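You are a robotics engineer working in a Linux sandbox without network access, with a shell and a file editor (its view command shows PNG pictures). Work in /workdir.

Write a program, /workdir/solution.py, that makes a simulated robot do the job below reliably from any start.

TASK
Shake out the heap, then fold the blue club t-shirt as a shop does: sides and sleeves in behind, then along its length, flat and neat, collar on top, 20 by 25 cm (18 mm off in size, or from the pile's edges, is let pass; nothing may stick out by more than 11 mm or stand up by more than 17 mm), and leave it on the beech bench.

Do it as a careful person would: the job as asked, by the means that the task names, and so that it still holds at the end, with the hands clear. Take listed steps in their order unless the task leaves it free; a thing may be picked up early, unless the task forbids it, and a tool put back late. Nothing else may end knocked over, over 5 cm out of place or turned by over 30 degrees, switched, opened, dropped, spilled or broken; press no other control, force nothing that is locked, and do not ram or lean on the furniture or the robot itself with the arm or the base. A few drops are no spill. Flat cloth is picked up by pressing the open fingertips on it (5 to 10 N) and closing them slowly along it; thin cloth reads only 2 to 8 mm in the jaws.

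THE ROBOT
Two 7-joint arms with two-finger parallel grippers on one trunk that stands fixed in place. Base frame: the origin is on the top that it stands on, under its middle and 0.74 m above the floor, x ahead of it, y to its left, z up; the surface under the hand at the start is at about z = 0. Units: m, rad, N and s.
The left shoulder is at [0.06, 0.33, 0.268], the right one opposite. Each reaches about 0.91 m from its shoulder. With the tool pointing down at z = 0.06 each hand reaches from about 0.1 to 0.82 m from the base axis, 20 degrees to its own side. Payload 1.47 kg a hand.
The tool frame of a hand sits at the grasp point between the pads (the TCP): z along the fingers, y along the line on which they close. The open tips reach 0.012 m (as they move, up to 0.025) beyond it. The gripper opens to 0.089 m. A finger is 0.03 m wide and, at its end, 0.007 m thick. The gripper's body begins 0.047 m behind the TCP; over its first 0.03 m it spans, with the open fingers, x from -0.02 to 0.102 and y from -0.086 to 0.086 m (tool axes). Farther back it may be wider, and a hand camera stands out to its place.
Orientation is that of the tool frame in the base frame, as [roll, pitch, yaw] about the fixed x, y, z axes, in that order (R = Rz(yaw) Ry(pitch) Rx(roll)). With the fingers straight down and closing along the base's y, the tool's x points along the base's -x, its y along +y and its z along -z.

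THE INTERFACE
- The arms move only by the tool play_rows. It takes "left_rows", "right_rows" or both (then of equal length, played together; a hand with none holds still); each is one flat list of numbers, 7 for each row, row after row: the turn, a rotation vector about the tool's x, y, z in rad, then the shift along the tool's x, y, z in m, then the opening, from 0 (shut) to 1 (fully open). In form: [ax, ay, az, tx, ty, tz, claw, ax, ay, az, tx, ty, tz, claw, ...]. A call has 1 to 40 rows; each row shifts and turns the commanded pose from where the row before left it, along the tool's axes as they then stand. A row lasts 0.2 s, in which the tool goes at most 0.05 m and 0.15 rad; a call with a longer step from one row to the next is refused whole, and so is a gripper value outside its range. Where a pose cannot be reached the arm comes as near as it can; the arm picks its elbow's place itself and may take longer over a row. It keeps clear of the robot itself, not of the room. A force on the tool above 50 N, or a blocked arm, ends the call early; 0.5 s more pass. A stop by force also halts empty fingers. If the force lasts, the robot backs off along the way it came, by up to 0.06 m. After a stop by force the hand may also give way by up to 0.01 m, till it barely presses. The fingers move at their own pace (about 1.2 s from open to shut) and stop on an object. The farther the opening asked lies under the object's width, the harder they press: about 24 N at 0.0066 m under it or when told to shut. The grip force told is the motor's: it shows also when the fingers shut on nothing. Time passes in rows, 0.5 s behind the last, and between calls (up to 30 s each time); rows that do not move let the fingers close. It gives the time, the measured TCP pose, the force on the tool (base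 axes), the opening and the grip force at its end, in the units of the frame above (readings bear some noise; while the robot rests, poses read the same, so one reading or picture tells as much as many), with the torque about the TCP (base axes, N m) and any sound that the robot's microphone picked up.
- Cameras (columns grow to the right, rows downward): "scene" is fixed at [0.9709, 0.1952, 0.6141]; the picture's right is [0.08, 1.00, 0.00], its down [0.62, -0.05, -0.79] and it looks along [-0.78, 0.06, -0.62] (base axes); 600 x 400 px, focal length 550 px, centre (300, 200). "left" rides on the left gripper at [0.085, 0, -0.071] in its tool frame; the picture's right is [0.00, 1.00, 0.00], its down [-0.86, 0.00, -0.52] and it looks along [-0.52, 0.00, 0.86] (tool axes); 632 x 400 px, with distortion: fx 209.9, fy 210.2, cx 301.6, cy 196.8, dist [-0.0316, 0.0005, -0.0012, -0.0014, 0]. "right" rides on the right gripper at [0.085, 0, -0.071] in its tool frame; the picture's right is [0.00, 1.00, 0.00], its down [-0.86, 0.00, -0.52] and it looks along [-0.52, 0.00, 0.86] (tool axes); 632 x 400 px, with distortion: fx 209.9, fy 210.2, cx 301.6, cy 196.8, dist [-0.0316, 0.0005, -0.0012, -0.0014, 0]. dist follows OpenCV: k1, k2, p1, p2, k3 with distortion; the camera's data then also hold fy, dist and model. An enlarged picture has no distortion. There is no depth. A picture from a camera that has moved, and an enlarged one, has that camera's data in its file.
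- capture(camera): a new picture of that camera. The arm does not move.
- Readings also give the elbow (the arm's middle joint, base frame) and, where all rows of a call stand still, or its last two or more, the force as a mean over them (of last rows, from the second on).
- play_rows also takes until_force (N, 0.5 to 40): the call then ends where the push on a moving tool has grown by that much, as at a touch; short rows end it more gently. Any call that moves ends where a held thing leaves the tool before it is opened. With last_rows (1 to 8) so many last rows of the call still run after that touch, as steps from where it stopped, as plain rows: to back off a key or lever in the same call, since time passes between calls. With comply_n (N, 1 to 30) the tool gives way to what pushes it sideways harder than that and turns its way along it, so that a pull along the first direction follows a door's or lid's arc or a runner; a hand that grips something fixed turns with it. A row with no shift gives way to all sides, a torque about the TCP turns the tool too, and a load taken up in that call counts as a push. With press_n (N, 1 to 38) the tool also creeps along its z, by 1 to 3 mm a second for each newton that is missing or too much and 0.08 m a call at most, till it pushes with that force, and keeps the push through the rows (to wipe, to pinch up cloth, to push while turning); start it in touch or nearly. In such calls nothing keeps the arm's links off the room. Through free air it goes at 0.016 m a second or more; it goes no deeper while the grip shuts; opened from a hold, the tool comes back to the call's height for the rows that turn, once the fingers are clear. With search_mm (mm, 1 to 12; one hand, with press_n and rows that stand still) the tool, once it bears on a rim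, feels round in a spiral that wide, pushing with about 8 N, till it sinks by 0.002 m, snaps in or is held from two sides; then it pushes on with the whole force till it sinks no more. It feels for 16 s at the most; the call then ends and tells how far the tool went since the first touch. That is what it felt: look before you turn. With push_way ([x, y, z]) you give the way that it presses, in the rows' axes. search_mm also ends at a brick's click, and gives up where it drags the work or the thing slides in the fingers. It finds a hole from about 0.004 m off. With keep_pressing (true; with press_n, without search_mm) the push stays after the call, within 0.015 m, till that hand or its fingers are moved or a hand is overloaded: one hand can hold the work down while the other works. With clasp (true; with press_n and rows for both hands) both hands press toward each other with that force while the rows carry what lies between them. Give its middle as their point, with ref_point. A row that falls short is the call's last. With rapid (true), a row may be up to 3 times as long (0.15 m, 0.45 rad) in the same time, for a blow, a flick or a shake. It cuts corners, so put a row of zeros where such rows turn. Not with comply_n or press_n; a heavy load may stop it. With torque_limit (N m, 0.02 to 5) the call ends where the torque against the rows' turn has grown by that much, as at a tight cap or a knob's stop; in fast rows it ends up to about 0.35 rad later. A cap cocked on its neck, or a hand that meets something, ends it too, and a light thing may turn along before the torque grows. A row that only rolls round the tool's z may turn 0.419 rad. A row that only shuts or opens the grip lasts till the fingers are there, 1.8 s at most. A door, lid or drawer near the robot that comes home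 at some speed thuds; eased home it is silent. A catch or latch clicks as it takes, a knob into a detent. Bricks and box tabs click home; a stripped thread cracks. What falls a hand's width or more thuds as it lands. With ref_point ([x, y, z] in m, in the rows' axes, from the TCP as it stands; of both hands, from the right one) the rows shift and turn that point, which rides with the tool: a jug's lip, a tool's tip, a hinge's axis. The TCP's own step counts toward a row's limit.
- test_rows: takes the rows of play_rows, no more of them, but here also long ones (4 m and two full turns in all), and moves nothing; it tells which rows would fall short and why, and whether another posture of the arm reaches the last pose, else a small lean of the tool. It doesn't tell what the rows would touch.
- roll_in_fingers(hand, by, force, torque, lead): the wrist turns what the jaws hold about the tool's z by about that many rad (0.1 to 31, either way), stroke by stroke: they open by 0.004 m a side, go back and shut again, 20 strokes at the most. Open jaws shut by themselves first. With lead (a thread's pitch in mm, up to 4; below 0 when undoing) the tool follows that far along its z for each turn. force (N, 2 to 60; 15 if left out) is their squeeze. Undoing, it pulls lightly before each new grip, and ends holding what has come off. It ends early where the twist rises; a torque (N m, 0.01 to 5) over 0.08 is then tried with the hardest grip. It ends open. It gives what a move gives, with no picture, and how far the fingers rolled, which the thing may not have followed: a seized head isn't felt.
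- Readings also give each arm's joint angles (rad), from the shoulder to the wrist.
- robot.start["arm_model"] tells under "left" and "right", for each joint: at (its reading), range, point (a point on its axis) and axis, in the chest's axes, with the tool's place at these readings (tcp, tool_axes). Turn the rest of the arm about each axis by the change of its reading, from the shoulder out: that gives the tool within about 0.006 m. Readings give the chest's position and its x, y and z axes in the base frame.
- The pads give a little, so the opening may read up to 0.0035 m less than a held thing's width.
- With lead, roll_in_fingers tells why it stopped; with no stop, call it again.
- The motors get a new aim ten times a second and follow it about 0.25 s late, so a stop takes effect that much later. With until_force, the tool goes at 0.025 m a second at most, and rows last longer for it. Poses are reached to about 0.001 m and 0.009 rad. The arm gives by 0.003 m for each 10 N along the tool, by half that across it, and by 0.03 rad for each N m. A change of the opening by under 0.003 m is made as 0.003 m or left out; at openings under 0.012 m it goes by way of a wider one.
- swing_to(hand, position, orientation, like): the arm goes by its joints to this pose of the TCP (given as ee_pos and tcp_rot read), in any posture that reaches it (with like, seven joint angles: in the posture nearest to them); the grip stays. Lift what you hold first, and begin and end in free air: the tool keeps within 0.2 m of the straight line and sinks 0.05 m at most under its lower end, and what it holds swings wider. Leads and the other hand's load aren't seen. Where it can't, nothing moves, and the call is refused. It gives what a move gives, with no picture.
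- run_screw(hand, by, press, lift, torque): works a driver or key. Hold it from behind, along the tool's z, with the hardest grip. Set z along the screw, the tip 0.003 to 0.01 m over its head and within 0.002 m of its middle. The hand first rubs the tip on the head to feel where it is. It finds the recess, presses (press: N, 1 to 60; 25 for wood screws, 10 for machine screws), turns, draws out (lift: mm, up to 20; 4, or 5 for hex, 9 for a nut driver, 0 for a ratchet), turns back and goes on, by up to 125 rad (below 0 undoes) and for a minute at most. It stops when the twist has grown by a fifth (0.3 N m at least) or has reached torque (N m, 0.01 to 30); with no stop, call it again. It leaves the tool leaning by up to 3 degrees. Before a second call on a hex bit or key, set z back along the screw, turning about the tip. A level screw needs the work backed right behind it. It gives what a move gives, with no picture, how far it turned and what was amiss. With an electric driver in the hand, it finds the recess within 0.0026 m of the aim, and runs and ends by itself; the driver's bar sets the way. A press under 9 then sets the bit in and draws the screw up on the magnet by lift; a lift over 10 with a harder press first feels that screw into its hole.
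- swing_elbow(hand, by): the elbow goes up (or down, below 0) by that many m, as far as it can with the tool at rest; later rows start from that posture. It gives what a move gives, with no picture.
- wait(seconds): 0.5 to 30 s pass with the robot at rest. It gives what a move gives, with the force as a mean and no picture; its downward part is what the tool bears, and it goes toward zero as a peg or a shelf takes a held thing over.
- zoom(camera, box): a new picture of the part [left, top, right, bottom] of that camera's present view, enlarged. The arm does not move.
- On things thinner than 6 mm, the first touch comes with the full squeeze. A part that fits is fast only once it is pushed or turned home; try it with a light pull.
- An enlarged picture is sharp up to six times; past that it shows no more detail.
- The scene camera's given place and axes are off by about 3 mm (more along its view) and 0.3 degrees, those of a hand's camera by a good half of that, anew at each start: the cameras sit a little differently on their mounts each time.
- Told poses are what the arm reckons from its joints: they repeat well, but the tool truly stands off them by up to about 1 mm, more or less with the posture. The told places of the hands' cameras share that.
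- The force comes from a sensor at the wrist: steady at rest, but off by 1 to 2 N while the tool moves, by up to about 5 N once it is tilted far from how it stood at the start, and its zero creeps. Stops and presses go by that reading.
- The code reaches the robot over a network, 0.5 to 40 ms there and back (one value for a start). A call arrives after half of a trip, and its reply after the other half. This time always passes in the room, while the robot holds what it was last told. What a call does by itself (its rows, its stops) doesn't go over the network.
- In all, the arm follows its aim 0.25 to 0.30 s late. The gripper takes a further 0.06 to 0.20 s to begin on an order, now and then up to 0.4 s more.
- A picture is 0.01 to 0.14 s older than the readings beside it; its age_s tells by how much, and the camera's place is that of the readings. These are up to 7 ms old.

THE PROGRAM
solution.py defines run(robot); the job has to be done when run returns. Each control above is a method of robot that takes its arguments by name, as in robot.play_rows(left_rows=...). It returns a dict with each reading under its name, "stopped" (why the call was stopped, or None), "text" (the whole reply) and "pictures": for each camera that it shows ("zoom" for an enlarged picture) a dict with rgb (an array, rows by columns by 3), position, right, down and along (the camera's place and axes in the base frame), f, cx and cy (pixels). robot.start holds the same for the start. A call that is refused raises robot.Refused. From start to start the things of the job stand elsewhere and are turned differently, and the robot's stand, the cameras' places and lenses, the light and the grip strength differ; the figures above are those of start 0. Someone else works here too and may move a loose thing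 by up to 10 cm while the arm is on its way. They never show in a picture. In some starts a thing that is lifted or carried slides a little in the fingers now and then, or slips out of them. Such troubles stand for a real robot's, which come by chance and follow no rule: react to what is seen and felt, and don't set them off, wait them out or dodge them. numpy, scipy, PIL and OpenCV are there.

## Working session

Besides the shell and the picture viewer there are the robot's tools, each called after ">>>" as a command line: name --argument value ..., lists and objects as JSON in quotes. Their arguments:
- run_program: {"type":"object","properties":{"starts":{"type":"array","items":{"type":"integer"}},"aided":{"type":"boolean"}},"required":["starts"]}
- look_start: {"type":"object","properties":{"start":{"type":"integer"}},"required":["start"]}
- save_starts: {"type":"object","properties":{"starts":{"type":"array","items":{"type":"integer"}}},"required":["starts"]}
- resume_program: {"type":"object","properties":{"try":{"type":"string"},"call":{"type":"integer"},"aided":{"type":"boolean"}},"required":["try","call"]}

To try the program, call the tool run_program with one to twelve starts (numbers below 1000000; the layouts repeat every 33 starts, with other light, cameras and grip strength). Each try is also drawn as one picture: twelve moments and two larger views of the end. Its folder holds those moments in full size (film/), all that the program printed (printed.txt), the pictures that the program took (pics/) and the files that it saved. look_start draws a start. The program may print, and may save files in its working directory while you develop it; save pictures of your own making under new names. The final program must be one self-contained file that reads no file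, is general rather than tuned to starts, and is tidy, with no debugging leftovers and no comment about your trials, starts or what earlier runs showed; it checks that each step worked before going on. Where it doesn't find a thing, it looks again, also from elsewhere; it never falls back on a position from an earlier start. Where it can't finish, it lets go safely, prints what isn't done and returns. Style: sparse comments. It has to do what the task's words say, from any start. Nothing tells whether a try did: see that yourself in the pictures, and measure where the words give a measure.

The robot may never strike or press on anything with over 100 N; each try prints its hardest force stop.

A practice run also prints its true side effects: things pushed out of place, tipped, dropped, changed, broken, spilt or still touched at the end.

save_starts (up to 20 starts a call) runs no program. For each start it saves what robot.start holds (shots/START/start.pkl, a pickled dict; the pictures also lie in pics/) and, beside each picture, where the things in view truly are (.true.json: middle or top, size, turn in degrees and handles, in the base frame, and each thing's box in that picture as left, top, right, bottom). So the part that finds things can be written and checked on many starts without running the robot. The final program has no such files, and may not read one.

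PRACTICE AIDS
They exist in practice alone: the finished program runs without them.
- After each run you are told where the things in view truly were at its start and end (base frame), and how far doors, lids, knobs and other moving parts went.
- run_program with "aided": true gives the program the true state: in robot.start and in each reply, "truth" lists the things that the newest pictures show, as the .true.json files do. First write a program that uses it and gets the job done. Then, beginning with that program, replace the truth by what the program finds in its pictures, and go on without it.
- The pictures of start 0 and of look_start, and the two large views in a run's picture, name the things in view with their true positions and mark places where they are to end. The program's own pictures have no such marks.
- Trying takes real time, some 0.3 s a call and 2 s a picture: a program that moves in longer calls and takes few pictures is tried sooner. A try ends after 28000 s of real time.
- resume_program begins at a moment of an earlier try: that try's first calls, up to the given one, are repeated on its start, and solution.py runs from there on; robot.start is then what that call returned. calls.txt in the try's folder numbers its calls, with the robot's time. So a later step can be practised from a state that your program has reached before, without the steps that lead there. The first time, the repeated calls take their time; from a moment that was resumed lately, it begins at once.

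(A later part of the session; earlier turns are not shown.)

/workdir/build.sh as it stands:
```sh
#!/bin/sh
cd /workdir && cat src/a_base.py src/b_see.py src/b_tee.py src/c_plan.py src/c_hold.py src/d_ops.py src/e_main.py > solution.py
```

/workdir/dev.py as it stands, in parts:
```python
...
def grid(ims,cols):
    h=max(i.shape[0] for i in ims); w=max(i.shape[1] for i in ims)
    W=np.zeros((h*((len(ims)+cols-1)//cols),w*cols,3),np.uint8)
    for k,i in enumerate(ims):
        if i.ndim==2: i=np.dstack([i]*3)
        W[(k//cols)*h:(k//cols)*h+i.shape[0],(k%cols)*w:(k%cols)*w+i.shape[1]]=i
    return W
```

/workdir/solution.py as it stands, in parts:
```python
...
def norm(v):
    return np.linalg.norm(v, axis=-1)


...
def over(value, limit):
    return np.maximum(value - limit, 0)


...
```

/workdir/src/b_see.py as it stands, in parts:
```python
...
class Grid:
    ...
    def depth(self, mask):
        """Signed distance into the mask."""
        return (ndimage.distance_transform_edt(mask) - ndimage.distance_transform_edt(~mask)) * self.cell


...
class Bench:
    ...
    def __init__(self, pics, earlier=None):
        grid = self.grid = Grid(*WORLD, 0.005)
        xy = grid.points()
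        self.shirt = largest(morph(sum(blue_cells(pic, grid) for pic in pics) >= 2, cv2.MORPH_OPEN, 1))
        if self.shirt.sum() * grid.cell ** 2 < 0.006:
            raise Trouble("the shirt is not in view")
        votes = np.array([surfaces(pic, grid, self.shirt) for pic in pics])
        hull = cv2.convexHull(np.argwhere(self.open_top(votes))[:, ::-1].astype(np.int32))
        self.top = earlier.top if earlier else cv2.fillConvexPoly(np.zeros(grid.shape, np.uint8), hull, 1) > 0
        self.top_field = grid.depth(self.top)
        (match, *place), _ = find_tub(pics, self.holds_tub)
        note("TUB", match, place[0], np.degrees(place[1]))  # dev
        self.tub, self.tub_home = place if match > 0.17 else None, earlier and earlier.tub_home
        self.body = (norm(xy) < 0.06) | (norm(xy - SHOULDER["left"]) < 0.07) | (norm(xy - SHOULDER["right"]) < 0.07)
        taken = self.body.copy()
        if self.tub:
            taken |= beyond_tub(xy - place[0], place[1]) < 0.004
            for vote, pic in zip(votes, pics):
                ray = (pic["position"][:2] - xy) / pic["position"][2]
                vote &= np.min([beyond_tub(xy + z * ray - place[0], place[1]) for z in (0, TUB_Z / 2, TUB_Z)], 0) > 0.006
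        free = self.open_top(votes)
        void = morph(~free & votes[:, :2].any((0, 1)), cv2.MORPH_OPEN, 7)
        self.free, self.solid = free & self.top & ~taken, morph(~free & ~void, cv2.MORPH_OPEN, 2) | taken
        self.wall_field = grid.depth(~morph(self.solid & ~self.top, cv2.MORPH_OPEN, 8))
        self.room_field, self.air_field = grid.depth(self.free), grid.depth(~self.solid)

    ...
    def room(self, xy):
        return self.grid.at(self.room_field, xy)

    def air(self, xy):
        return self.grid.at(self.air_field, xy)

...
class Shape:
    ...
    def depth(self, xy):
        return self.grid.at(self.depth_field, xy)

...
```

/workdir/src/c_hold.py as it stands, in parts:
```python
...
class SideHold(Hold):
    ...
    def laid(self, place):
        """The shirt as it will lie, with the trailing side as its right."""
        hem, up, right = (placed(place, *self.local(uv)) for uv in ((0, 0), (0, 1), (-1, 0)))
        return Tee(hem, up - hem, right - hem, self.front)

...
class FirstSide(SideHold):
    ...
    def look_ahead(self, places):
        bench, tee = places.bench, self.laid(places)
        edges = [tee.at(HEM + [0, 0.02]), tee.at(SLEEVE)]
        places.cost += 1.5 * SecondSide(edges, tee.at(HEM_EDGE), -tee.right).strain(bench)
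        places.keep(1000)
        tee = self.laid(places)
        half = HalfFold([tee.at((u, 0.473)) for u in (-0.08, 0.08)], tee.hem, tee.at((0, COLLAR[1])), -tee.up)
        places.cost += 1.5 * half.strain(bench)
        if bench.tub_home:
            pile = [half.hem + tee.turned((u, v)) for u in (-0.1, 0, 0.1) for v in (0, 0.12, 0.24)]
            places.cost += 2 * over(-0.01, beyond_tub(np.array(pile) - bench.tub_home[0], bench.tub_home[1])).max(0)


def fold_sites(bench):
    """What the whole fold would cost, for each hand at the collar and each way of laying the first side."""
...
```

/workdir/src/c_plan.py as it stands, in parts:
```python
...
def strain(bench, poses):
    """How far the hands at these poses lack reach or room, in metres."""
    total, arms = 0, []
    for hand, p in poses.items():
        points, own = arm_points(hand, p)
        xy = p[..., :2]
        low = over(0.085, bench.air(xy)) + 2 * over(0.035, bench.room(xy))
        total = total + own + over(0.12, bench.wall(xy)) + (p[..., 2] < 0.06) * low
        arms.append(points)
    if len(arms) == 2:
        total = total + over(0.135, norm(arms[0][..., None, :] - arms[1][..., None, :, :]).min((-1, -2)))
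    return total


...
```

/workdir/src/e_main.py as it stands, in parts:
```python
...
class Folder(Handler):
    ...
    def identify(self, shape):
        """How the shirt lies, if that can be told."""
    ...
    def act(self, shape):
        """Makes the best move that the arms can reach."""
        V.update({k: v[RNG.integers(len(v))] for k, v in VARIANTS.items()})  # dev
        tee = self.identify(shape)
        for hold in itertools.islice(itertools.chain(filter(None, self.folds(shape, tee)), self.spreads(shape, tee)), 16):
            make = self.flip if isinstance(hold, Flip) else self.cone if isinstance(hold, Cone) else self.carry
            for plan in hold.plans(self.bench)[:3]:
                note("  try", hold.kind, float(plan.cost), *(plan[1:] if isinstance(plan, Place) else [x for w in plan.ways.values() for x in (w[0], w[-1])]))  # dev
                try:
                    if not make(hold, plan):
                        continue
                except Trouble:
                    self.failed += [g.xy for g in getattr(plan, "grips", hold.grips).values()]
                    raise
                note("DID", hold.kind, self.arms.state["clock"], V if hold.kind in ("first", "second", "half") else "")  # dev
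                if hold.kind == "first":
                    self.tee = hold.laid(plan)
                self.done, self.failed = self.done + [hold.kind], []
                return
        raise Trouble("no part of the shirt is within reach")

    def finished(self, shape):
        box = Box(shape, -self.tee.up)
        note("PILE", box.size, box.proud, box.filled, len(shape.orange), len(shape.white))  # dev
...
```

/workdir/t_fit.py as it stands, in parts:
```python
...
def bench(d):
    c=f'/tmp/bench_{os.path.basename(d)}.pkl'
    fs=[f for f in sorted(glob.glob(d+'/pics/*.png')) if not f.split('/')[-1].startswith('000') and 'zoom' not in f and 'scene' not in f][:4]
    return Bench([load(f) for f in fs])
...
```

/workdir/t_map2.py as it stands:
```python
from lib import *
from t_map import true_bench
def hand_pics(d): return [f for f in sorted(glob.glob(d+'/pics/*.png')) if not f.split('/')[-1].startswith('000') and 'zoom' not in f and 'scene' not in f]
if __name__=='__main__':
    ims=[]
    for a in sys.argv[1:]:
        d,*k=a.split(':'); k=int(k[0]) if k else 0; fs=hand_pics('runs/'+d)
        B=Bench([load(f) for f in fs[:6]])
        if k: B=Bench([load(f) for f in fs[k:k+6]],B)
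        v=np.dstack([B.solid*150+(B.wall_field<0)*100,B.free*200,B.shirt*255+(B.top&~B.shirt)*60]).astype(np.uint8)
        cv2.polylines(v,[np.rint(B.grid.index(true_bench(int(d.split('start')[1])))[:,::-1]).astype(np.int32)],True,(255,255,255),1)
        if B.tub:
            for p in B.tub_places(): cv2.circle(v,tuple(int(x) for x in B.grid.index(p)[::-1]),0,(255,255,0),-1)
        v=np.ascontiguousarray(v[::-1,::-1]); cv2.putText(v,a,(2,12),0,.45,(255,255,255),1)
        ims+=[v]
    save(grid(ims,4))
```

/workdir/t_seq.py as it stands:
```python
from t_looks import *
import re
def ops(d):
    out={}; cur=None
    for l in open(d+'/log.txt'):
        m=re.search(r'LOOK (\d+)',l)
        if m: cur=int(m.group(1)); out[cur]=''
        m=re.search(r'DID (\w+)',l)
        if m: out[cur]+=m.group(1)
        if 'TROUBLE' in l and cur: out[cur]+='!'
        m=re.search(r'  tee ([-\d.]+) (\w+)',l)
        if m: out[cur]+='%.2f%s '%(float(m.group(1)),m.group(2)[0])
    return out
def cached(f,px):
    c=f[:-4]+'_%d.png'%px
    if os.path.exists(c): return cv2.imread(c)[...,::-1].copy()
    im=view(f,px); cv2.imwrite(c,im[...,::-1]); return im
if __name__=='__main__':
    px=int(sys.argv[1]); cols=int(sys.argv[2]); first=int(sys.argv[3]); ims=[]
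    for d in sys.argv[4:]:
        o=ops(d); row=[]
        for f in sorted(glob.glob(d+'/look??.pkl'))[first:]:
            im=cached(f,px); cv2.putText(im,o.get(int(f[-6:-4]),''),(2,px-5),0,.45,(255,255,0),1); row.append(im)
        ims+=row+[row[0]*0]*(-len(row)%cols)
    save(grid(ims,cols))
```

```bash
cd /workdir && python3 - <<'EOF'
def sub(f,a,b):
    s=open(f).read(); assert s.count(a)==1,(f,a,s.count(a)); open(f,'w').write(s.replace(a,b))
sub('src/c_plan.py','low = over(0.085, bench.air(xy)) + 2 * over(0.035, bench.room(xy))','low = 2 * over(0.08, bench.air(xy - 0.09 * p[..., 4:6])) + 2 * over(0.035, bench.room(xy))')
sub('src/b_see.py','''        self.top_field = grid.depth(self.top)
''','''        self.top_field, self.shunned = grid.depth(self.top), earlier.shunned if earlier else []
''')
sub('src/c_hold.py','''        bench, tee = places.bench, self.laid(places)
''','''        bench, tee = places.bench, self.laid(places)
        for failed in bench.shunned:
            places.cost += 0.05 * np.exp(-((norm(tee.hem - failed.hem) + 0.3 * norm(tee.up - failed.up)) / 0.06) ** 2)
''')
sub('src/e_main.py','''                if hold.kind == "first":
                    self.tee = hold.laid(plan)
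                self.done, self.failed = self.done + [hold.kind], []
                return
''','''                if hold.kind == "first":
                    self.tee = hold.laid(plan)
                self.done, self.failed = self.done + [hold.kind], []
                return
            if isinstance(hold, Flip):
                self.bench.shunned.append(self.tee)
                self.sites = None
''')
sub('src/e_main.py','''        tee = self.identify(shape)
        for hold in''','''        tee = self.identify(shape)
        for hold in''')
s=open('src/e_main.py').read()
s=s.replace('''                self.bench.shunned.append(self.tee)
                self.sites = None
''','''                self.bench.shunned.append(self.tee)
                self.sites = fold_sites(self.bench)
''')
open('src/e_main.py','w').write(s)
EOF
rm /tmp/bench6_*; python3 t_mock.py 25:8/2 21/1 14/5 2>&1 | tail; ./build.sh; python3 -c "
import ast;ast.parse(open('solution.py').read())"; mkdir -p old/src_015 && cp src/?_*.py old/src_015/
```

```text
014_start25:8 2 True ['cone', 'blind', 'side', 'first', 'second', 'half'] 164 21
014_start21 1 True ['cone', 'blind', 'side', 'first', 'second', 'half'] 155 20
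014_start14 5 True ['cone', 'blind', 'side', 'first', 'second', 'half'] 156 21
```

>>> run_program --starts '[0,9,14,28,1,4,7,11,2,10,26,3]' --aided true

```text
start 0: the program ran to its end; ended at 707 s after 399 calls; force stops 0; side effects: none; picture: runs/015_start0/film.png
truly, at the start (base frame, m): beech bench top [0.248, 0.235, 0.0], turned -90.0 degrees; blue club t-shirt middle [0.516, 0.24, 0.032], its own corners (two of the hem, then the upper outer ends) [[0.579, 0.253, 0.002], [0.505, 0.238, 0.001], [0.408, 0.292, 0.001], [0.54, 0.32, 0.001]], the middle of its top edge [0.433, 0.324, 0.003], 18% lying open; landing pad middle [0.293, 0.663, 0.024], its own corners [[0.285, 0.669, 0.001], [0.367, 0.575, 0.01], [0.304, 0.612, 0.09], [0.189, 0.777, 0.001]], 19% lying open; shirt tub middle [0.375, -0.159, 0.043], turned -25.0 degrees
truly, at the end (base frame, m): beech bench top [0.248, 0.235, 0.0], turned -90.0 degrees; blue club t-shirt middle [0.427, 0.212, 0.005], its own corners (two of the hem, then the upper outer ends) [[0.348, 0.178, 0.009], [0.649, 0.012, 0.01], [0.647, 0.373, 0.008], [0.159, 0.235, 0.001]], the middle of its top edge [0.371, 0.406, 0.002], 77% lying open; shirt tub middle [0.375, -0.159, 0.043], turned -25.0 degrees
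Not done: the shirt is not folded neatly.

start 9: the program ran to its end; ended at 677 s after 405 calls; force stops 0; side effects: none; picture: runs/015_start9/film.png
truly, at the start (base frame, m): beech bench top [0.248, 0.235, 0.0], turned -90.0 degrees; blue club t-shirt middle [0.496, 0.238, 0.03], its own corners (two of the hem, then the upper outer ends) [[0.453, 0.171, 0.002], [0.52, 0.22, 0.005], [0.574, 0.201, 0.001], [0.395, 0.213, 0.001]], the middle of its top edge [0.549, 0.324, 0.009], 17% lying open; shirt tub middle [0.331, -0.162, 0.043], turned -26.0 degrees; landing pad middle [0.293, 0.663, 0.024], its own corners [[0.285, 0.669, 0.001], [0.367, 0.575, 0.01], [0.304, 0.612, 0.09], [0.189, 0.777, 0.001]], 19% lying open
truly, at the end (base frame, m): beech bench top [0.248, 0.235, 0.0], turned -90.0 degrees; blue club t-shirt middle [0.485, 0.098, 0.016], its own corners (two of the hem, then the upper outer ends) [[0.556, 0.141, 0.004], [0.625, -0.168, 0.017], [0.426, 0.084, 0.001], [0.433, 0.333, 0.001]], the middle of its top edge [0.42, 0.222, 0.003], 41% lying open; shirt tub middle [0.331, -0.162, 0.043], turned -26.0 degrees
Not done: the shirt is not folded neatly.

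start 14: the program ran to its end; ended at 894 s after 545 calls; force stops 0; side effects: pressed on wally- with the arm or base; picture: runs/015_start14/film.png
truly, at the start (base frame, m): beech bench top [0.248, 0.235, 0.0], turned -90.0 degrees; blue club t-shirt middle [0.495, 0.251, 0.03], its own corners (two of the hem, then the upper outer ends) [[0.482, 0.33, 0.002], [0.464, 0.249, 0.005], [0.412, 0.227, 0.001], [0.553, 0.338, 0.001]], the middle of its top edge [0.513, 0.152, 0.009], 17% lying open; shirt tub middle [0.352, -0.127, 0.043], turned 27.0 degrees; landing pad middle [0.293, 0.663, 0.024], its own corners [[0.284, 0.669, 0.001], [0.367, 0.575, 0.01], [0.304, 0.612, 0.09], [0.189, 0.777, 0.001]], 19% lying open
truly, at the end (base frame, m): beech bench top [0.248, 0.235, 0.0], turned -90.0 degrees; blue club t-shirt middle [0.483, -0.03, 0.031], its own corners (two of the hem, then the upper outer ends) [[0.366, 0.056, 0.032], [0.518, -0.081, 0.002], [0.487, 0.014, 0.043], [0.436, -0.023, 0.014]], the middle of its top edge [0.494, 0.024, 0.049], 19% lying open
Not done: the shirt is not folded neatly.
Not done: the tub is not back in its place.

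start 28: the program ran to its end; ended at 855 s after 567 calls; force stops 0; side effects: none; picture: runs/015_start28/film.png
truly, at the start (base frame, m): beech bench top [0.248, 0.235, 0.0], turned -90.0 degrees; blue club t-shirt middle [0.479, 0.242, 0.032], its own corners (two of the hem, then the upper outer ends) [[0.429, 0.202, 0.002], [0.488, 0.248, 0.001], [0.599, 0.242, 0.001], [0.494, 0.159, 0.001]], the middle of its top edge [0.591, 0.202, 0.003], 18% lying open; shirt tub middle [0.392, -0.108, 0.043], turned 8.0 degrees; landing pad middle [0.293, 0.663, 0.024], its own corners [[0.285, 0.669, 0.001], [0.367, 0.575, 0.01], [0.304, 0.612, 0.09], [0.189, 0.777, 0.001]], 19% lying open
truly, at the end (base frame, m): beech bench top [0.248, 0.235, 0.0], turned -90.0 degrees; blue club t-shirt middle [0.527, 0.025, 0.008], its own corners (two of the hem, then the upper outer ends) [[0.658, 0.32, 0.009], [0.393, 0.155, 0.017], [0.51, -0.231, 0.003], [0.347, 0.088, 0.004]], the middle of its top edge [0.534, -0.114, 0.002], 52% lying open
Not done: the shirt is not folded neatly.
Not done: the tub is not back in its place.

start 1: the program ran to its end; ended at 804 s after 499 calls; force stops 0; side effects: none; picture: runs/015_start1/film.png
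truly, at the start (base frame, m): beech bench top [0.352, -0.135, 0.0], turned 90.0 degrees; blue club t-shirt middle [0.108, -0.142, 0.03], its own corners (two of the hem, then the upper outer ends) [[0.186, -0.126, 0.002], [0.105, -0.111, 0.005], [0.08, -0.06, 0.001], [0.197, -0.197, 0.001]], the middle of its top edge [0.009, -0.164, 0.009], 17% lying open; landing pad middle [0.307, -0.563, 0.024], its own corners [[0.316, -0.569, 0.001], [0.233, -0.475, 0.01], [0.296, -0.512, 0.09], [0.411, -0.677, 0.001]], 19% lying open; shirt tub middle [0.368, 0.315, 0.043], turned -163.0 degrees
truly, at the end (base frame, m): beech bench top [0.352, -0.135, 0.0], turned 90.0 degrees; blue club t-shirt middle [0.486, -0.033, 0.006], its own corners (two of the hem, then the upper outer ends) [[0.278, 0.078, 0.023], [0.227, -0.152, 0.002], [0.572, -0.055, 0.01], [0.616, 0.19, 0.01]], the middle of its top edge [0.691, -0.077, 0.002], 79% lying open; shirt tub middle [0.368, 0.315, 0.043], turned -163.0 degrees
Not done: the shirt is not folded neatly.

start 4: the program ran to its end; ended at 807 s after 546 calls; force stops 0; side effects: none; picture: runs/015_start4/film.png
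truly, at the start (base frame, m): beech bench top [0.352, -0.135, 0.0], turned 90.0 degrees; blue club t-shirt middle [0.109, -0.144, 0.03], its own corners (two of the hem, then the upper outer ends) [[0.188, -0.154, 0.002], [0.115, -0.114, 0.005], [0.109, -0.058, 0.001], [0.175, -0.225, 0.001]], the middle of its top edge [0.008, -0.132, 0.009], 17% lying open; landing pad middle [0.308, -0.563, 0.024], its own corners [[0.316, -0.569, 0.001], [0.233, -0.475, 0.01], [0.296, -0.512, 0.09], [0.411, -0.677, 0.001]], 19% lying open; shirt tub middle [0.368, 0.285, 0.043], turned 155.0 degrees
truly, at the end (base frame, m): beech bench top [0.352, -0.135, 0.0], turned 90.0 degrees; blue club t-shirt middle [0.413, -0.087, 0.013], its own corners (two of the hem, then the upper outer ends) [[0.281, -0.101, 0.006], [0.301, -0.004, 0.012], [0.406, -0.119, 0.008], [0.395, -0.034, 0.02]], the middle of its top edge [0.311, -0.078, 0.006], 26% lying open; landing pad middle [0.308, -0.563, 0.024], its own corners [[0.316, -0.569, 0.001], [0.233, -0.475, 0.01], [0.296, -0.512, 0.09], [0.411, -0.677, 0.001]], 19% lying open
Not done: the shirt is not folded neatly.

start 7: the program ran to its end; ended at 871 s after 547 calls; force stops 0; side effects: none; picture: runs/015_start7/film.png
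truly, at the start (base frame, m): beech bench top [0.352, -0.135, 0.0], turned 90.0 degrees; blue club t-shirt middle [0.098, -0.151, 0.03], its own corners (two of the hem, then the upper outer ends) [[0.035, -0.199, 0.002], [0.114, -0.176, 0.005], [0.159, -0.212, 0.001], [-0.006, -0.14, 0.001]], the middle of its top edge [0.177, -0.088, 0.009], 18% lying open; landing pad middle [0.308, -0.563, 0.024], its own corners [[0.316, -0.569, 0.001], [0.233, -0.475, 0.01], [0.296, -0.512, 0.09], [0.411, -0.677, 0.001]], 19% lying open; shirt tub middle [0.454, 0.258, 0.043], turned -174.0 degrees
truly, at the end (base frame, m): beech bench top [0.352, -0.135, 0.0], turned 90.0 degrees; blue club t-shirt middle [0.457, -0.245, 0.005], its own corners (two of the hem, then the upper outer ends) [[0.62, -0.038, 0.009], [0.439, 0.042, 0.005], [0.2, -0.259, 0.001], [0.377, -0.35, 0.011]], the middle of its top edge [0.4, -0.459, 0.002], 76% lying open; shirt tub middle [0.454, 0.258, 0.043], turned -174.0 degrees
Not done: the shirt is not folded neatly.

start 11: the program ran to its end; ended at 1097 s after 830 calls; force stops 15, the hardest at 67 N; side effects: none; picture: runs/015_start11/film.png
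truly, at the start (base frame, m): beech bench top [0.352, -0.135, 0.0], turned 90.0 degrees; blue club t-shirt middle [0.096, -0.142, 0.03], its own corners (two of the hem, then the upper outer ends) [[0.042, -0.082, 0.002], [0.072, -0.16, 0.005], [0.04, -0.207, 0.001], [0.098, -0.037, 0.001]], the middle of its top edge [0.165, -0.215, 0.009], 17% lying open; landing pad middle [0.308, -0.563, 0.024], its own corners [[0.316, -0.569, 0.001], [0.233, -0.475, 0.01], [0.296, -0.512, 0.09], [0.411, -0.677, 0.001]], 19% lying open; shirt tub middle [0.459, 0.196, 0.043], turned -174.0 degrees
truly, at the end (base frame, m): beech bench top [0.352, -0.135, 0.0], turned 90.0 degrees; blue club t-shirt middle [0.497, -0.185, 0.005], its own corners (two of the hem, then the upper outer ends) [[0.637, 0.014, 0.017], [0.411, 0.074, 0.019], [0.275, -0.21, 0.001], [0.654, -0.373, 0.027]], the middle of its top edge [0.439, -0.388, 0.002], 87% lying open; shirt tub middle [0.459, 0.196, 0.043], turned -174.0 degrees
Not done: the shirt is not folded neatly.

start 2: the program ran to its end; ended at 920 s after 617 calls; force stops 0; side effects: none; picture: runs/015_start2/film.png
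truly, at the start (base frame, m): beech bench top [0.009, -0.153, 0.0], turned -45.0 degrees; blue club t-shirt middle [0.197, 0.035, 0.032], its own corners (two of the hem, then the upper outer ends) [[0.245, 0.079, 0.002], [0.189, 0.028, 0.001], [0.078, 0.024, 0.001], [0.176, 0.116, 0.001]], the middle of its top edge [0.082, 0.065, 0.003], 18% lying open
truly, at the end (base frame, m): beech bench top [0.009, -0.153, 0.0], turned -45.0 degrees; blue club t-shirt middle [0.322, -0.253, 0.015], its own corners (two of the hem, then the upper outer ends) [[0.429, -0.317, 0.024], [0.377, -0.361, 0.009], [0.366, -0.229, 0.016], [0.312, -0.26, 0.006]], the middle of its top edge [0.359, -0.312, 0.022], 26% lying open
Not done: the shirt is not folded neatly.

start 10: the program ran to its end; ended at 865 s after 569 calls; force stops 0; side effects: none; picture: runs/015_start10/film.png
truly, at the start (base frame, m): blue club t-shirt middle [0.172, 0.031, 0.03], its own corners (two of the hem, then the upper outer ends) [[0.097, 0.058, 0.002], [0.159, 0.003, 0.005], [0.153, -0.053, 0.001], [0.125, 0.124, 0.001]], the middle of its top edge [0.268, -0.002, 0.009], 18% lying open
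truly, at the end (base frame, m): blue club t-shirt middle [0.38, -0.093, 0.012], its own corners (two of the hem, then the upper outer ends) [[0.489, -0.168, 0.01], [0.377, -0.251, 0.002], [0.368, -0.11, 0.005], [0.357, -0.144, 0.011]], the middle of its top edge [0.453, -0.17, 0.006], 28% lying open

start 26: the program ran to its end; ended at 1041 s after 642 calls; force stops 0; side effects: none; picture: runs/015_start26/film.png
truly, at the start (base frame, m): beech bench top [0.009, -0.153, 0.0], turned -45.0 degrees; blue club t-shirt middle [0.173, 0.034, 0.03], its own corners (two of the hem, then the upper outer ends) [[0.124, 0.098, 0.002], [0.148, 0.018, 0.005], [0.112, -0.026, 0.001], [0.184, 0.138, 0.001]], the middle of its top edge [0.236, -0.045, 0.009], 18% lying open
truly, at the end (base frame, m): beech bench top [0.009, -0.153, 0.0], turned -45.0 degrees; blue club t-shirt middle [0.356, -0.194, 0.005], its own corners (two of the hem, then the upper outer ends) [[0.264, 0.081, 0.011], [0.151, -0.091, 0.013], [0.387, -0.267, 0.003], [0.594, -0.102, -0.007]], the middle of its top edge [0.48, -0.362, 0.002], 73% lying open
Not done: the shirt is not folded neatly.
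Not done: the tub is not back in its place.

start 3: the program ran to its end; ended at 1246 s after 942 calls; force stops 0; side effects: none; picture: runs/015_start3/film.png
truly, at the start (base frame, m): beech bench top [0.009, -0.153, 0.0], turned -45.0 degrees; blue club t-shirt middle [0.18, 0.05, 0.032], its own corners (two of the hem, then the upper outer ends) [[0.153, 0.108, 0.002], [0.184, 0.039, 0.001], [0.153, -0.068, 0.001], [0.096, 0.054, 0.001]], the middle of its top edge [0.116, -0.051, 0.003], 18% lying open
truly, at the end (base frame, m): beech bench top [0.009, -0.153, 0.0], turned -45.0 degrees; blue club t-shirt middle [0.349, -0.112, 0.005], its own corners (two of the hem, then the upper outer ends) [[0.228, 0.125, 0.002], [0.074, -0.012, 0.01], [0.254, -0.355, 0.004], [0.428, -0.221, 0.002]], the middle of its top edge [0.518, -0.256, 0.002], 76% lying open
Not done: the shirt is not folded neatly.
```

```bash
cd /workdir; for s in 0 9 14 28 1 4 7 11 2 10 26 3; do echo -n "== $s: "; grep -E "DID|TROUBLE|GOOD" runs/015_start$s/log.txt | awk '{ if ($2=="DID") printf "%s ", $3; else if ($2=="GOOD") printf "GOOD "; else printf "! "}'; echo; done; python3 t_seq.py 125 15 1 runs/015_start{0,9,14,28,1,4}; python3 -c "
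from PIL import Image; print(Image.open('pics/m.png').size)"
```

```text
== 0: cone cone blind ! blind ! blind ! blind cone blind blind ! blind cone blind blind 
== 9: cone blind blind ! blind ! blind ! cone blind side first second ! ! blind ! 
== 14: cone blind side ! blind blind ! cone blind ! blind blind ! blind side ! 
== 28: cone blind blind side first second ! cone cone blind blind side ! blind side ! blind 
== 1: cone blind ! ! ! first second half cone cone blind blind side ! blind blind side ! 
== 4: cone blind ! ! ! first side first second half GOOD cone blind side ! first side first second half 
== 7: cone cone blind blind side blind blind side side side side first ! second side first side 
== 11: cone blind side side side blind side side side first second ! ! ! ! ! ! ! ! ! ! ! ! ! ! ! cone blind blind 
== 2: cone cone cone blind blind cone cone blind side side side ! side first second ! half 
== 10: cone blind cone blind blind cone blind cone blind side side first ! second half GOOD 
== 26: cone blind cone blind side side side ! side ! side ! side ! blind side 
== 3: cone blind cone blind side side first second half GOOD cone ! cone blind blind side side 
(1875, 1500)
```

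View /workdir/pics/m.png

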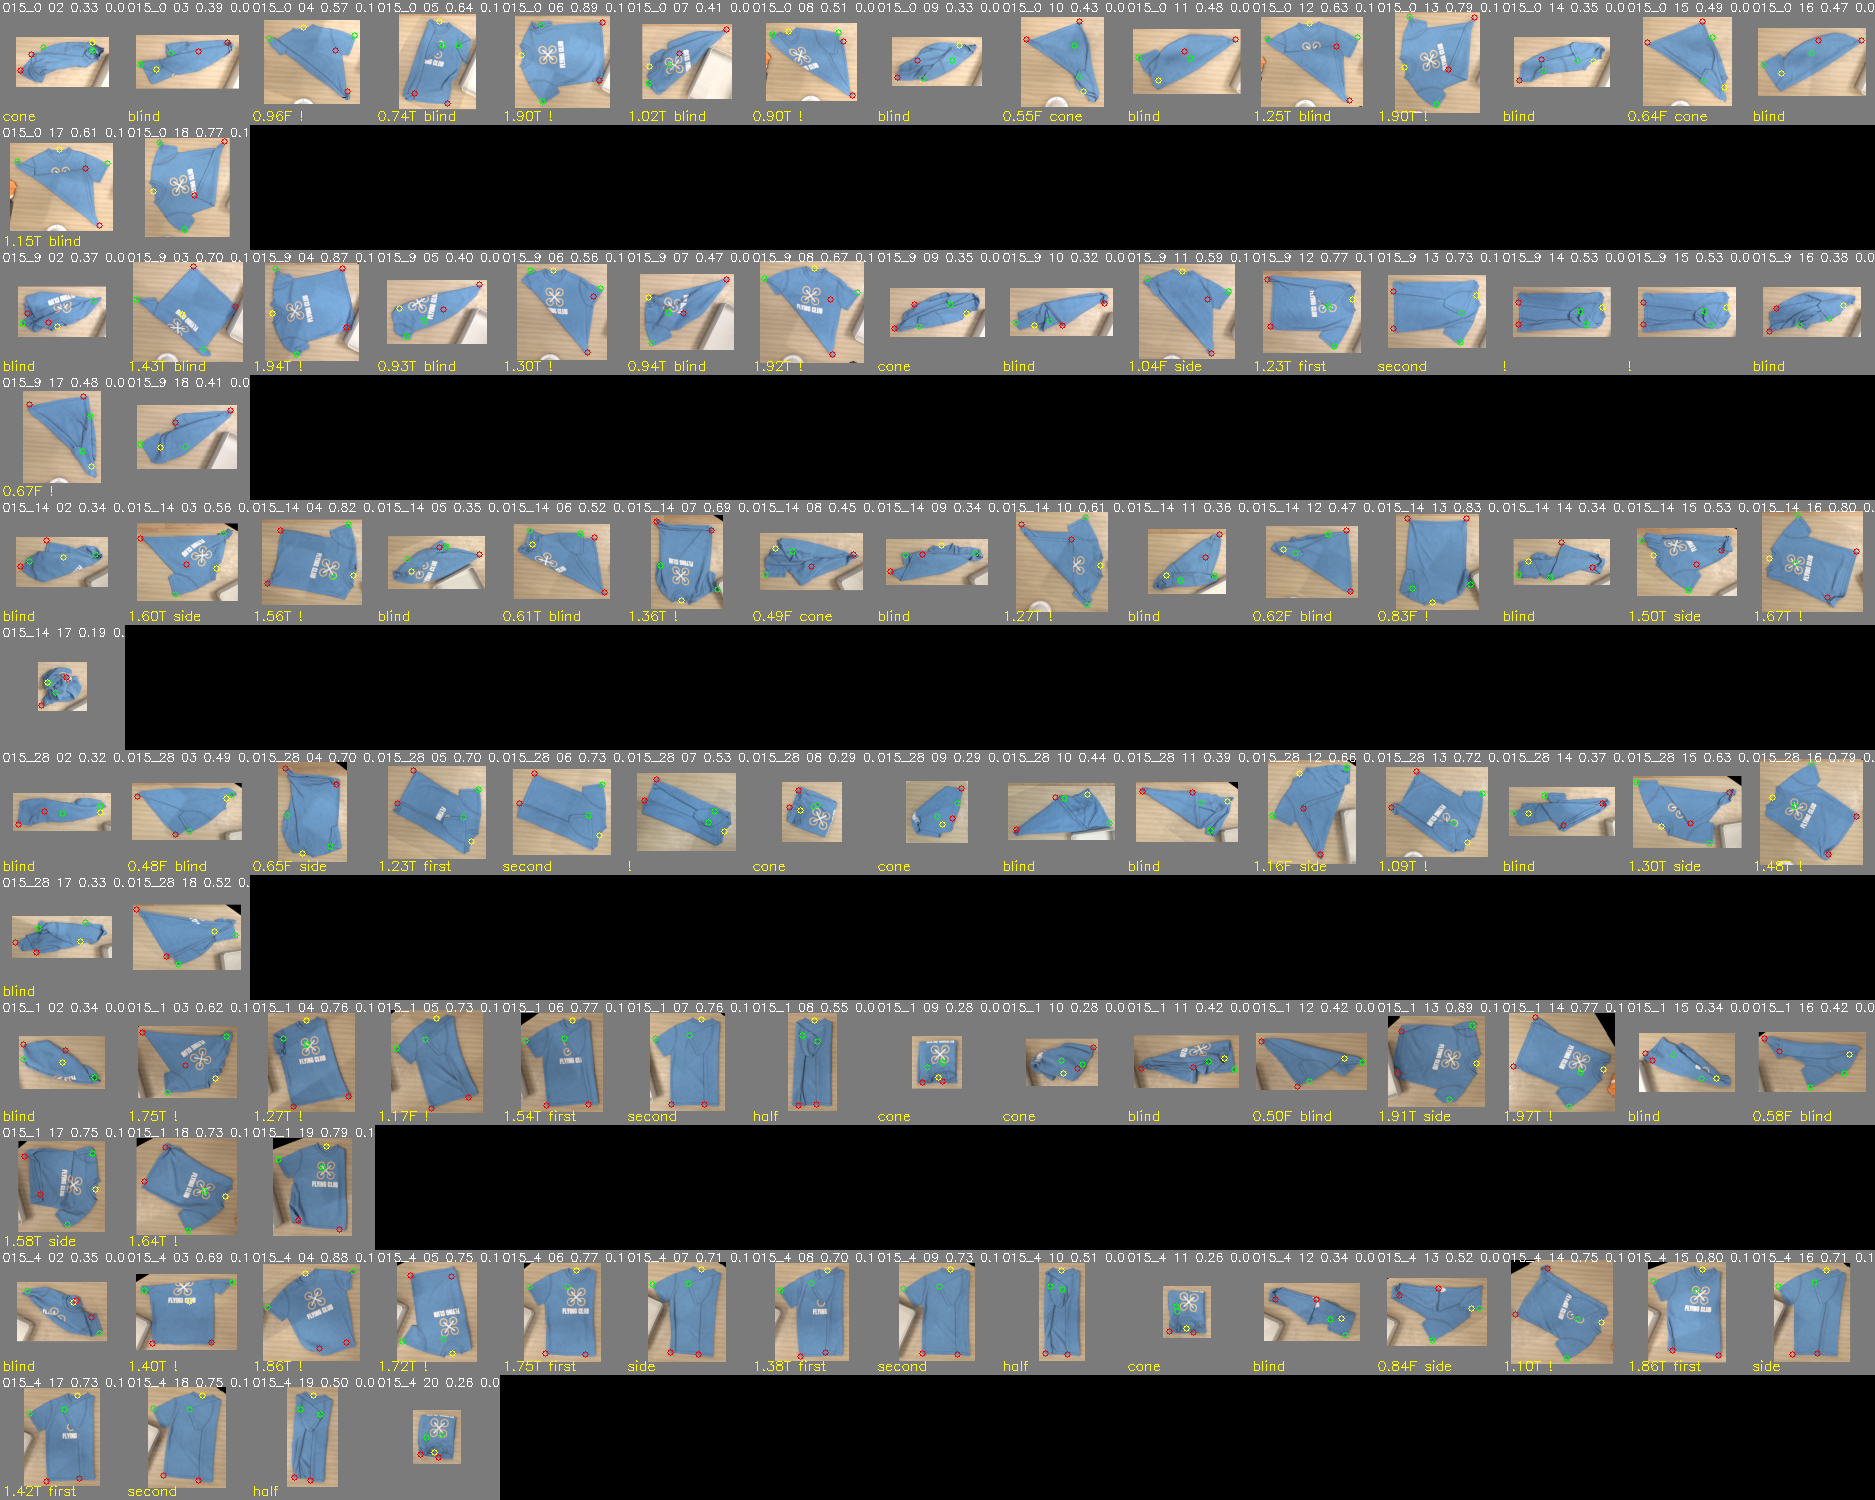

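```bash
cd /workdir && for s in 0 9 14 28 1 4 7 11 2 10 26 3; do echo "== $s: "; grep -B1 -E "TROUBLE" runs/015_start$s/log.txt | grep -v "^--" | paste - - | sed -E 's/\[[-0-9., ]*\] -?[0-9.]+ r/ r/' | cut -c1-330 | awk 'NR<=5'; done
```

```text
== 0: 
[1034]    !! ['left hand out of reach, approached as far as the arm can: row 19 (row 19: the arm would meet the other arm; short by 0.023 m and 0.0 rad)']	[1034] TROUBLE a hand fell short
[1540]    play 252.4 23 {} l [0.188, 0.334, 0.404] 0.004 [0.0, -0.5, -0.5]  r [0.396, -0.058, 0.407] 0.005 [-0.1, 0.1, 0.1] [0.6, -0.1, 0.1, 1.6, 0.0, 1.6, 1.2] 0.07 stopped in row 5 (left hand): the arm was blocked (upper arm on something outside); the commanded pose is now the measured one	[1540] TROUBLE stopped in row 5 (left
[2222]    play 347.2 24 {} l [0.172, 0.311, 0.406] 0.004 [0.1, -0.5, -0.4]  r [0.413, -0.043, 0.409] 0.004 [-0.2, 0.6, -0.3] [0.9, -0.1, -0.2, 1.6, -0.0, 1.6, -1.8] 0.08 stopped in row 5 (left hand): the arm was blocked (upper arm on something outside); the commanded pose is now the measured one	[2222] TROUBLE stopped in row 5 (
[3571]    play 540.5 23 {} l [0.169, 0.305, 0.409] 0.003 [0.1, -0.6, -0.2]  r [0.407, -0.043, 0.409] 0.003 [0.2, 0.9, -0.3] [0.6, -0.1, 0.1, 1.6, 0.0, 1.6, 1.0] 0.08 stopped in row 5 (left hand): the arm was blocked (upper arm on something outside); the commanded pose is now the measured one	[3571] TROUBLE stopped in row 5 (left
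== 9: 
[983]    play 156.9 27 {} l [0.163, 0.339, 0.478] 0.004 [-0.2, -0.4, -0.4]  r [0.301, -0.01, 0.477] 0.005 [-0.3, 0.1, -0.3] [0.7, -0.1, 0.2, 1.4, -0.0, 1.8, 1.4] 0.06 stopped in row 5 (left hand): the arm was blocked (upper arm on something outside); the commanded pose is now the measured one	[983] TROUBLE stopped in row 5 (left
[1654]    play 247.2 32 {} l [0.198, 0.358, 0.406] 0.004 [-0.2, -0.4, 0.0]  r [0.363, -0.046, 0.408] 0.004 [-0.4, 0.2, -0.5] [0.9, -0.1, -0.2, 1.6, -0.0, 1.7, -1.4] 0.07 stopped in row 7 (left hand): the arm was blocked (upper arm on something outside); the commanded pose is now the measured one	[1654] TROUBLE stopped in row 7 (
[2280]    play 335.4 31 {} l [0.2, 0.358, 0.406] 0.004 [-0.5, -0.7, -0.2]  r [0.365, -0.045, 0.408] 0.004 [-0.4, -0.1, -0.5] [1.3, -0.1, -0.5, 1.6, -0.1, 1.7, -1.4] 0.09 stopped in row 7 (left hand): the arm was blocked (upper arm on something outside); the commanded pose is now the measured one	[2280] TROUBLE stopped in row 7 (
[3613]    play 535.1 6 {'press_n': 7} l [0.602, 0.03, 0.004] 0.0 [-1.5, 0.2, 5.3]  r [0.439, 0.039, 0.007] 0.001 [-0.8, -1.6, 7.5] [0.7, 0.4, 0.1, 2.2, -1.0, 0.4, 1.7] 0.18 	[3613] TROUBLE the fingers are empty
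[3754]    play 557.9 13 {} l [0.6, 0.089, 0.18] 0.003 [-0.1, -0.4, -0.4]  r [0.433, 0.099, 0.181] 0.0 [0.0, -0.2, 0.0] [1.1, 0.2, -0.1, 2.0, -0.4, 0.8, -1.9] 0.12 	[3754] TROUBLE the fingers are empty
== 14: 
[1030]    play 195.8 22 {} l [0.179, 0.34, 0.405] 0.004 [-0.1, -0.1, 0.1]  r [0.308, -0.072, 0.404] 0.004 [-0.2, 0.7, 0.1] [0.6, -0.2, 0.2, 1.7, 0.0, 1.8, -1.2] 0.04 stopped in row 5 (left hand): the arm was blocked (forearm on something outside); the commanded pose is now the measured one	[1030] TROUBLE stopped in row 5 (left h
[1979]    play 320.1 22 {} l [0.164, 0.308, 0.395] 0.004 [0.2, 0.1, 0.0]  r [0.282, -0.054, 0.402] 0.004 [-0.3, 0.0, -0.4] [1.1, -0.2, -0.1, 1.7, -0.1, 1.8, -1.1] 0.06 stopped in row 6 (left hand): the arm was blocked (upper arm on something outside); the commanded pose is now the measured one	[1979] TROUBLE stopped in row 6 (le
[2874]    play 442.4 22 {} l [0.197, 0.341, 0.401] 0.004 [0.3, 0.5, 0.3]  r [0.312, -0.067, 0.405] 0.004 [-0.4, 0.2, -0.5] [0.6, -0.2, 0.2, 1.6, 0.0, 1.8, -1.3] 0.05 stopped in row 5 (left hand): the arm was blocked (upper arm on something outside); the commanded pose is now the measured one	[2874] TROUBLE stopped in row 5 (left
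[3818]    play 574.5 40 {} l [0.189, 0.324, 0.402] 0.004 [0.2, 0.6, 0.1]  r [0.356, -0.083, 0.403] 0.004 [-0.7, 0.3, -0.6] [0.9, -0.1, -0.2, 1.6, -0.0, 1.8, -1.3] 0.08 stopped in row 8 (left hand): the arm was blocked (upper arm on something outside); the commanded pose is now the measured one	[3818] TROUBLE stopped in row 8 (le
[4654]    play 702.4 24 {} l [0.186, 0.321, 0.398] 0.004 [0.5, 0.7, 0.0]  r [0.35, -0.083, 0.403] 0.004 [-0.9, 0.1, -0.5] [0.5, -0.1, 0.2, 1.6, -0.0, 1.8, -1.3] 0.07 stopped in row 5 (left hand): the arm was blocked (upper arm on something outside); the commanded pose is now the measured one	[4654] TROUBLE stopped in row 5 (left
== 28: 
[1733]    !! ['right hand out of reach, approached as far as the arm can: row 1 (row 1: the arm is stretched; short by 0.004 m and 0.0 rad)']	[1733] TROUBLE a hand fell short
[3238]    play 486.5 24 {} l [0.188, 0.326, 0.399] 0.004 [0.2, 0.2, -0.5]  r [0.356, -0.087, 0.403] 0.004 [0.5, 0.5, -0.4] [0.8, -0.1, -0.0, 1.6, -0.0, 1.8, -1.3] 0.07 stopped in row 5 (left hand): the arm was blocked (upper arm on something outside); the commanded pose is now the measured one	[3238] TROUBLE stopped in row 5 (le
[4123]    play 629.8 26 {} l [0.198, 0.347, 0.426] 0.004 [0.0, 0.4, -0.3]  r [0.312, -0.062, 0.431] 0.004 [0.3, 0.3, -0.4] [0.7, -0.1, 0.2, 1.5, -0.0, 1.9, -1.2] 0.06 stopped in row 5 (left hand): the arm was blocked (upper arm on something outside); the commanded pose is now the measured one	[4123] TROUBLE stopped in row 5 (lef
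== 1: 
[799]    !! ['left hand out of reach, approached as far as the arm can: row 4 (row 4: the arm would meet the other arm; short by 0.025 m and 0.0 rad)']	[799] TROUBLE a hand fell short
[1092]    !! ['left hand out of reach, approached as far as the arm can: row 7 (row 7: the arm would meet the other arm; short by 0.018 m and 0.017 rad)']	[1092] TROUBLE a hand fell short
[1501]    !! ['left hand out of reach, approached as far as the arm can: row 5 (row 5: the arm would meet the other arm; short by 0.029 m and 0.0 rad)']	[1501] TROUBLE a hand fell short
[3559]    play 624.1 26 {} l [0.515, -0.297, 0.394] 0.004 [-0.4, -0.7, -0.3]  r [0.265, 0.045, 0.397] 0.004 [-0.3, -0.1, 0.3] [0.9, -0.1, 0.2, 1.6, 0.0, 1.7, -1.2] 0.07 stopped in row 17 (left hand): the arm was blocked (arm near the other arm); the commanded pose is now the measured one	[3559] TROUBLE stopped in row 17 (left ha
[4625]    !! ['left hand out of reach, approached as far as the arm can: row 5 (row 5: the arm would meet the other arm; short by 0.034 m and 0.0 rad)']	[4625] TROUBLE a hand fell short
== 4: 
[791]    !! ['left hand out of reach, approached as far as the arm can: row 5 (row 5: the arm would meet the other arm; short by 0.016 m and 0.017 rad)']	[791] TROUBLE a hand fell short
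[1171]    !! ['left hand out of reach, approached as far as the arm can: row 4 (row 4: the arm would meet the other arm; short by 0.017 m and 0.0 rad)']	[1171] TROUBLE a hand fell short
[1576]    !! ['left hand out of reach, approached as far as the arm can: row 5 (row 5: the arm would meet the other arm; short by 0.029 m and 0.0 rad)']	[1576] TROUBLE a hand fell short
[3788]    !! ['left hand out of reach, approached as far as the arm can: row 4 (row 4: the arm would meet the other arm; short by 0.008 m and 0.0 rad)']	[3788] TROUBLE a hand fell short
== 7: 
[3820]    play 696.9 6 {'press_n': 7} r [0.428, -0.405, 0.002] 0.004 [-0.9, 0.3, 5.8] [-0.3, 0.1, 0.1, 2.6, -0.0, 0.4, 1.2] 0.14 l [0.268, -0.086, 0.002] 0.0 [-0.4, -1.0, 4.0] [1.1, 0.3, 0.0, 2.3, -0.0, 0.5, -0.2] 0.13 	[3820] TROUBLE the fingers are empty
== 11: 
[3119]    swing 661.9 r [0.72, -0.027, 0.199, 0.02, 0.234, 0.109, 1.0] [0.4, 0.7, -0.0, 1.1, 0.0, 1.1, 0.4] stopped (right hand): the force on the tool passed its limit at 50 N (the readings are from after the stop); the commanded pose is now the measured one	[3119] TROUBLE stopped (right hand): the force on the tool passed its 
[3143]    swing 676.0 r [0.721, -0.022, 0.197, 0.006, 0.248, 0.12, 1.0] [0.4, 0.7, 0.0, 1.1, 0.0, 1.0, 0.4] stopped (right hand): the force on the tool passed its limit at 50 N (the readings are from after the stop); the commanded pose is now the measured one	[3143] TROUBLE stopped (right hand): the force on the tool passed its 
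[3170]    swing 692.4 r [0.722, -0.009, 0.18, -0.001, 0.252, 0.114, 1.0] [0.4, 0.8, 0.0, 1.1, -0.0, 1.0, 0.5] stopped (right hand): the force on the tool passed its limit at 50 N (the readings are from after the stop); the commanded pose is now the measured one	[3170] TROUBLE stopped (right hand): the force on the tool passed it
[3197]    swing 707.3 r [0.722, -0.02, 0.191, 0.006, 0.248, 0.113, 1.0] [0.4, 0.7, 0.0, 1.1, -0.0, 1.0, 0.4] stopped (right hand): the force on the tool passed its limit at 50 N (the readings are from after the stop); the commanded pose is now the measured one	[3197] TROUBLE stopped (right hand): the force on the tool passed its
[3227]    swing 721.9 r [0.726, -0.004, 0.17, -0.016, 0.28, 0.127, 1.0] [0.4, 0.8, 0.0, 1.2, -0.0, 0.9, 0.5] stopped (right hand): the force on the tool passed its limit at 50 N (the readings are from after the stop); the commanded pose is now the measured one	[3227] TROUBLE stopped (right hand): the force on the tool passed its
== 2: 
[4119]    play 690.3 9 {} l [0.119, -0.192, 0.041] 0.044 [0.4, -0.6, 1.3]  r [0.438, -0.479, 0.039] 0.044 [-0.3, 1.6, -1.0] [0.2, 0.1, -0.6, 2.5, 0.1, 0.6, -2.9] 0.14 stopped in row 7 (left hand): the arm was blocked (arm near the other arm); the commanded pose is now the measured one	[4119] TROUBLE stopped in row 7 (left hand):
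[4875]    play 835.4 6 {'press_n': 7} r [0.117, -0.144, 0.009] 0.004 [-1.2, 0.5, 5.3] [0.8, -0.2, 0.4, 2.9, 0.3, 0.8, 0.2] 0.04 l [0.239, -0.039, 0.007] 0.0 [0.5, 1.1, 7.6] [0.9, 0.2, 0.1, 2.5, 0.8, 0.6, 1.0] 0.13 	[4875] TROUBLE the fingers are empty
== 10: 
[3599]    play 686.9 6 {'press_n': 7} r [0.427, -0.344, 0.002] 0.003 [-1.1, -1.0, 5.0] [0.6, 0.1, -0.6, 2.6, 0.1, 0.4, -2.4] 0.14 l [0.125, -0.147, 0.002] 0.0 [-0.5, -0.4, 5.0] [1.4, 0.4, 0.1, 2.2, -0.0, 0.6, 0.6] 0.09 	[3599] TROUBLE the fingers are empty
== 26: 
[2418]    !! ['left hand out of reach, approached as far as the arm can: row 9 (row 9: the arm would meet the other arm; short by 0.03 m and 0.0 rad)']	[2418] TROUBLE a hand fell short
[3019]    !! ['left hand out of reach, approached as far as the arm can: row 8 (row 8: the arm would meet the other arm; short by 0.013 m and 0.0 rad)']	[3019] TROUBLE a hand fell short
[3540]    !! ['left hand out of reach, approached as far as the arm can: row 8 (row 8: the arm would meet the other arm; short by 0.009 m and 0.0 rad)']	[3540] TROUBLE a hand fell short
[4083]    !! ['left hand out of reach, approached as far as the arm can: row 8 (row 8: the arm would meet the other arm; short by 0.029 m and 0.0 rad)']	[4083] TROUBLE a hand fell short
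== 3: 
[3346]    !! ['left hand out of reach, approached as far as the arm can: row 4 (row 4: the arm would meet the other arm; short by 0.017 m and 0.0 rad)']	[3346] TROUBLE a hand fell short
```

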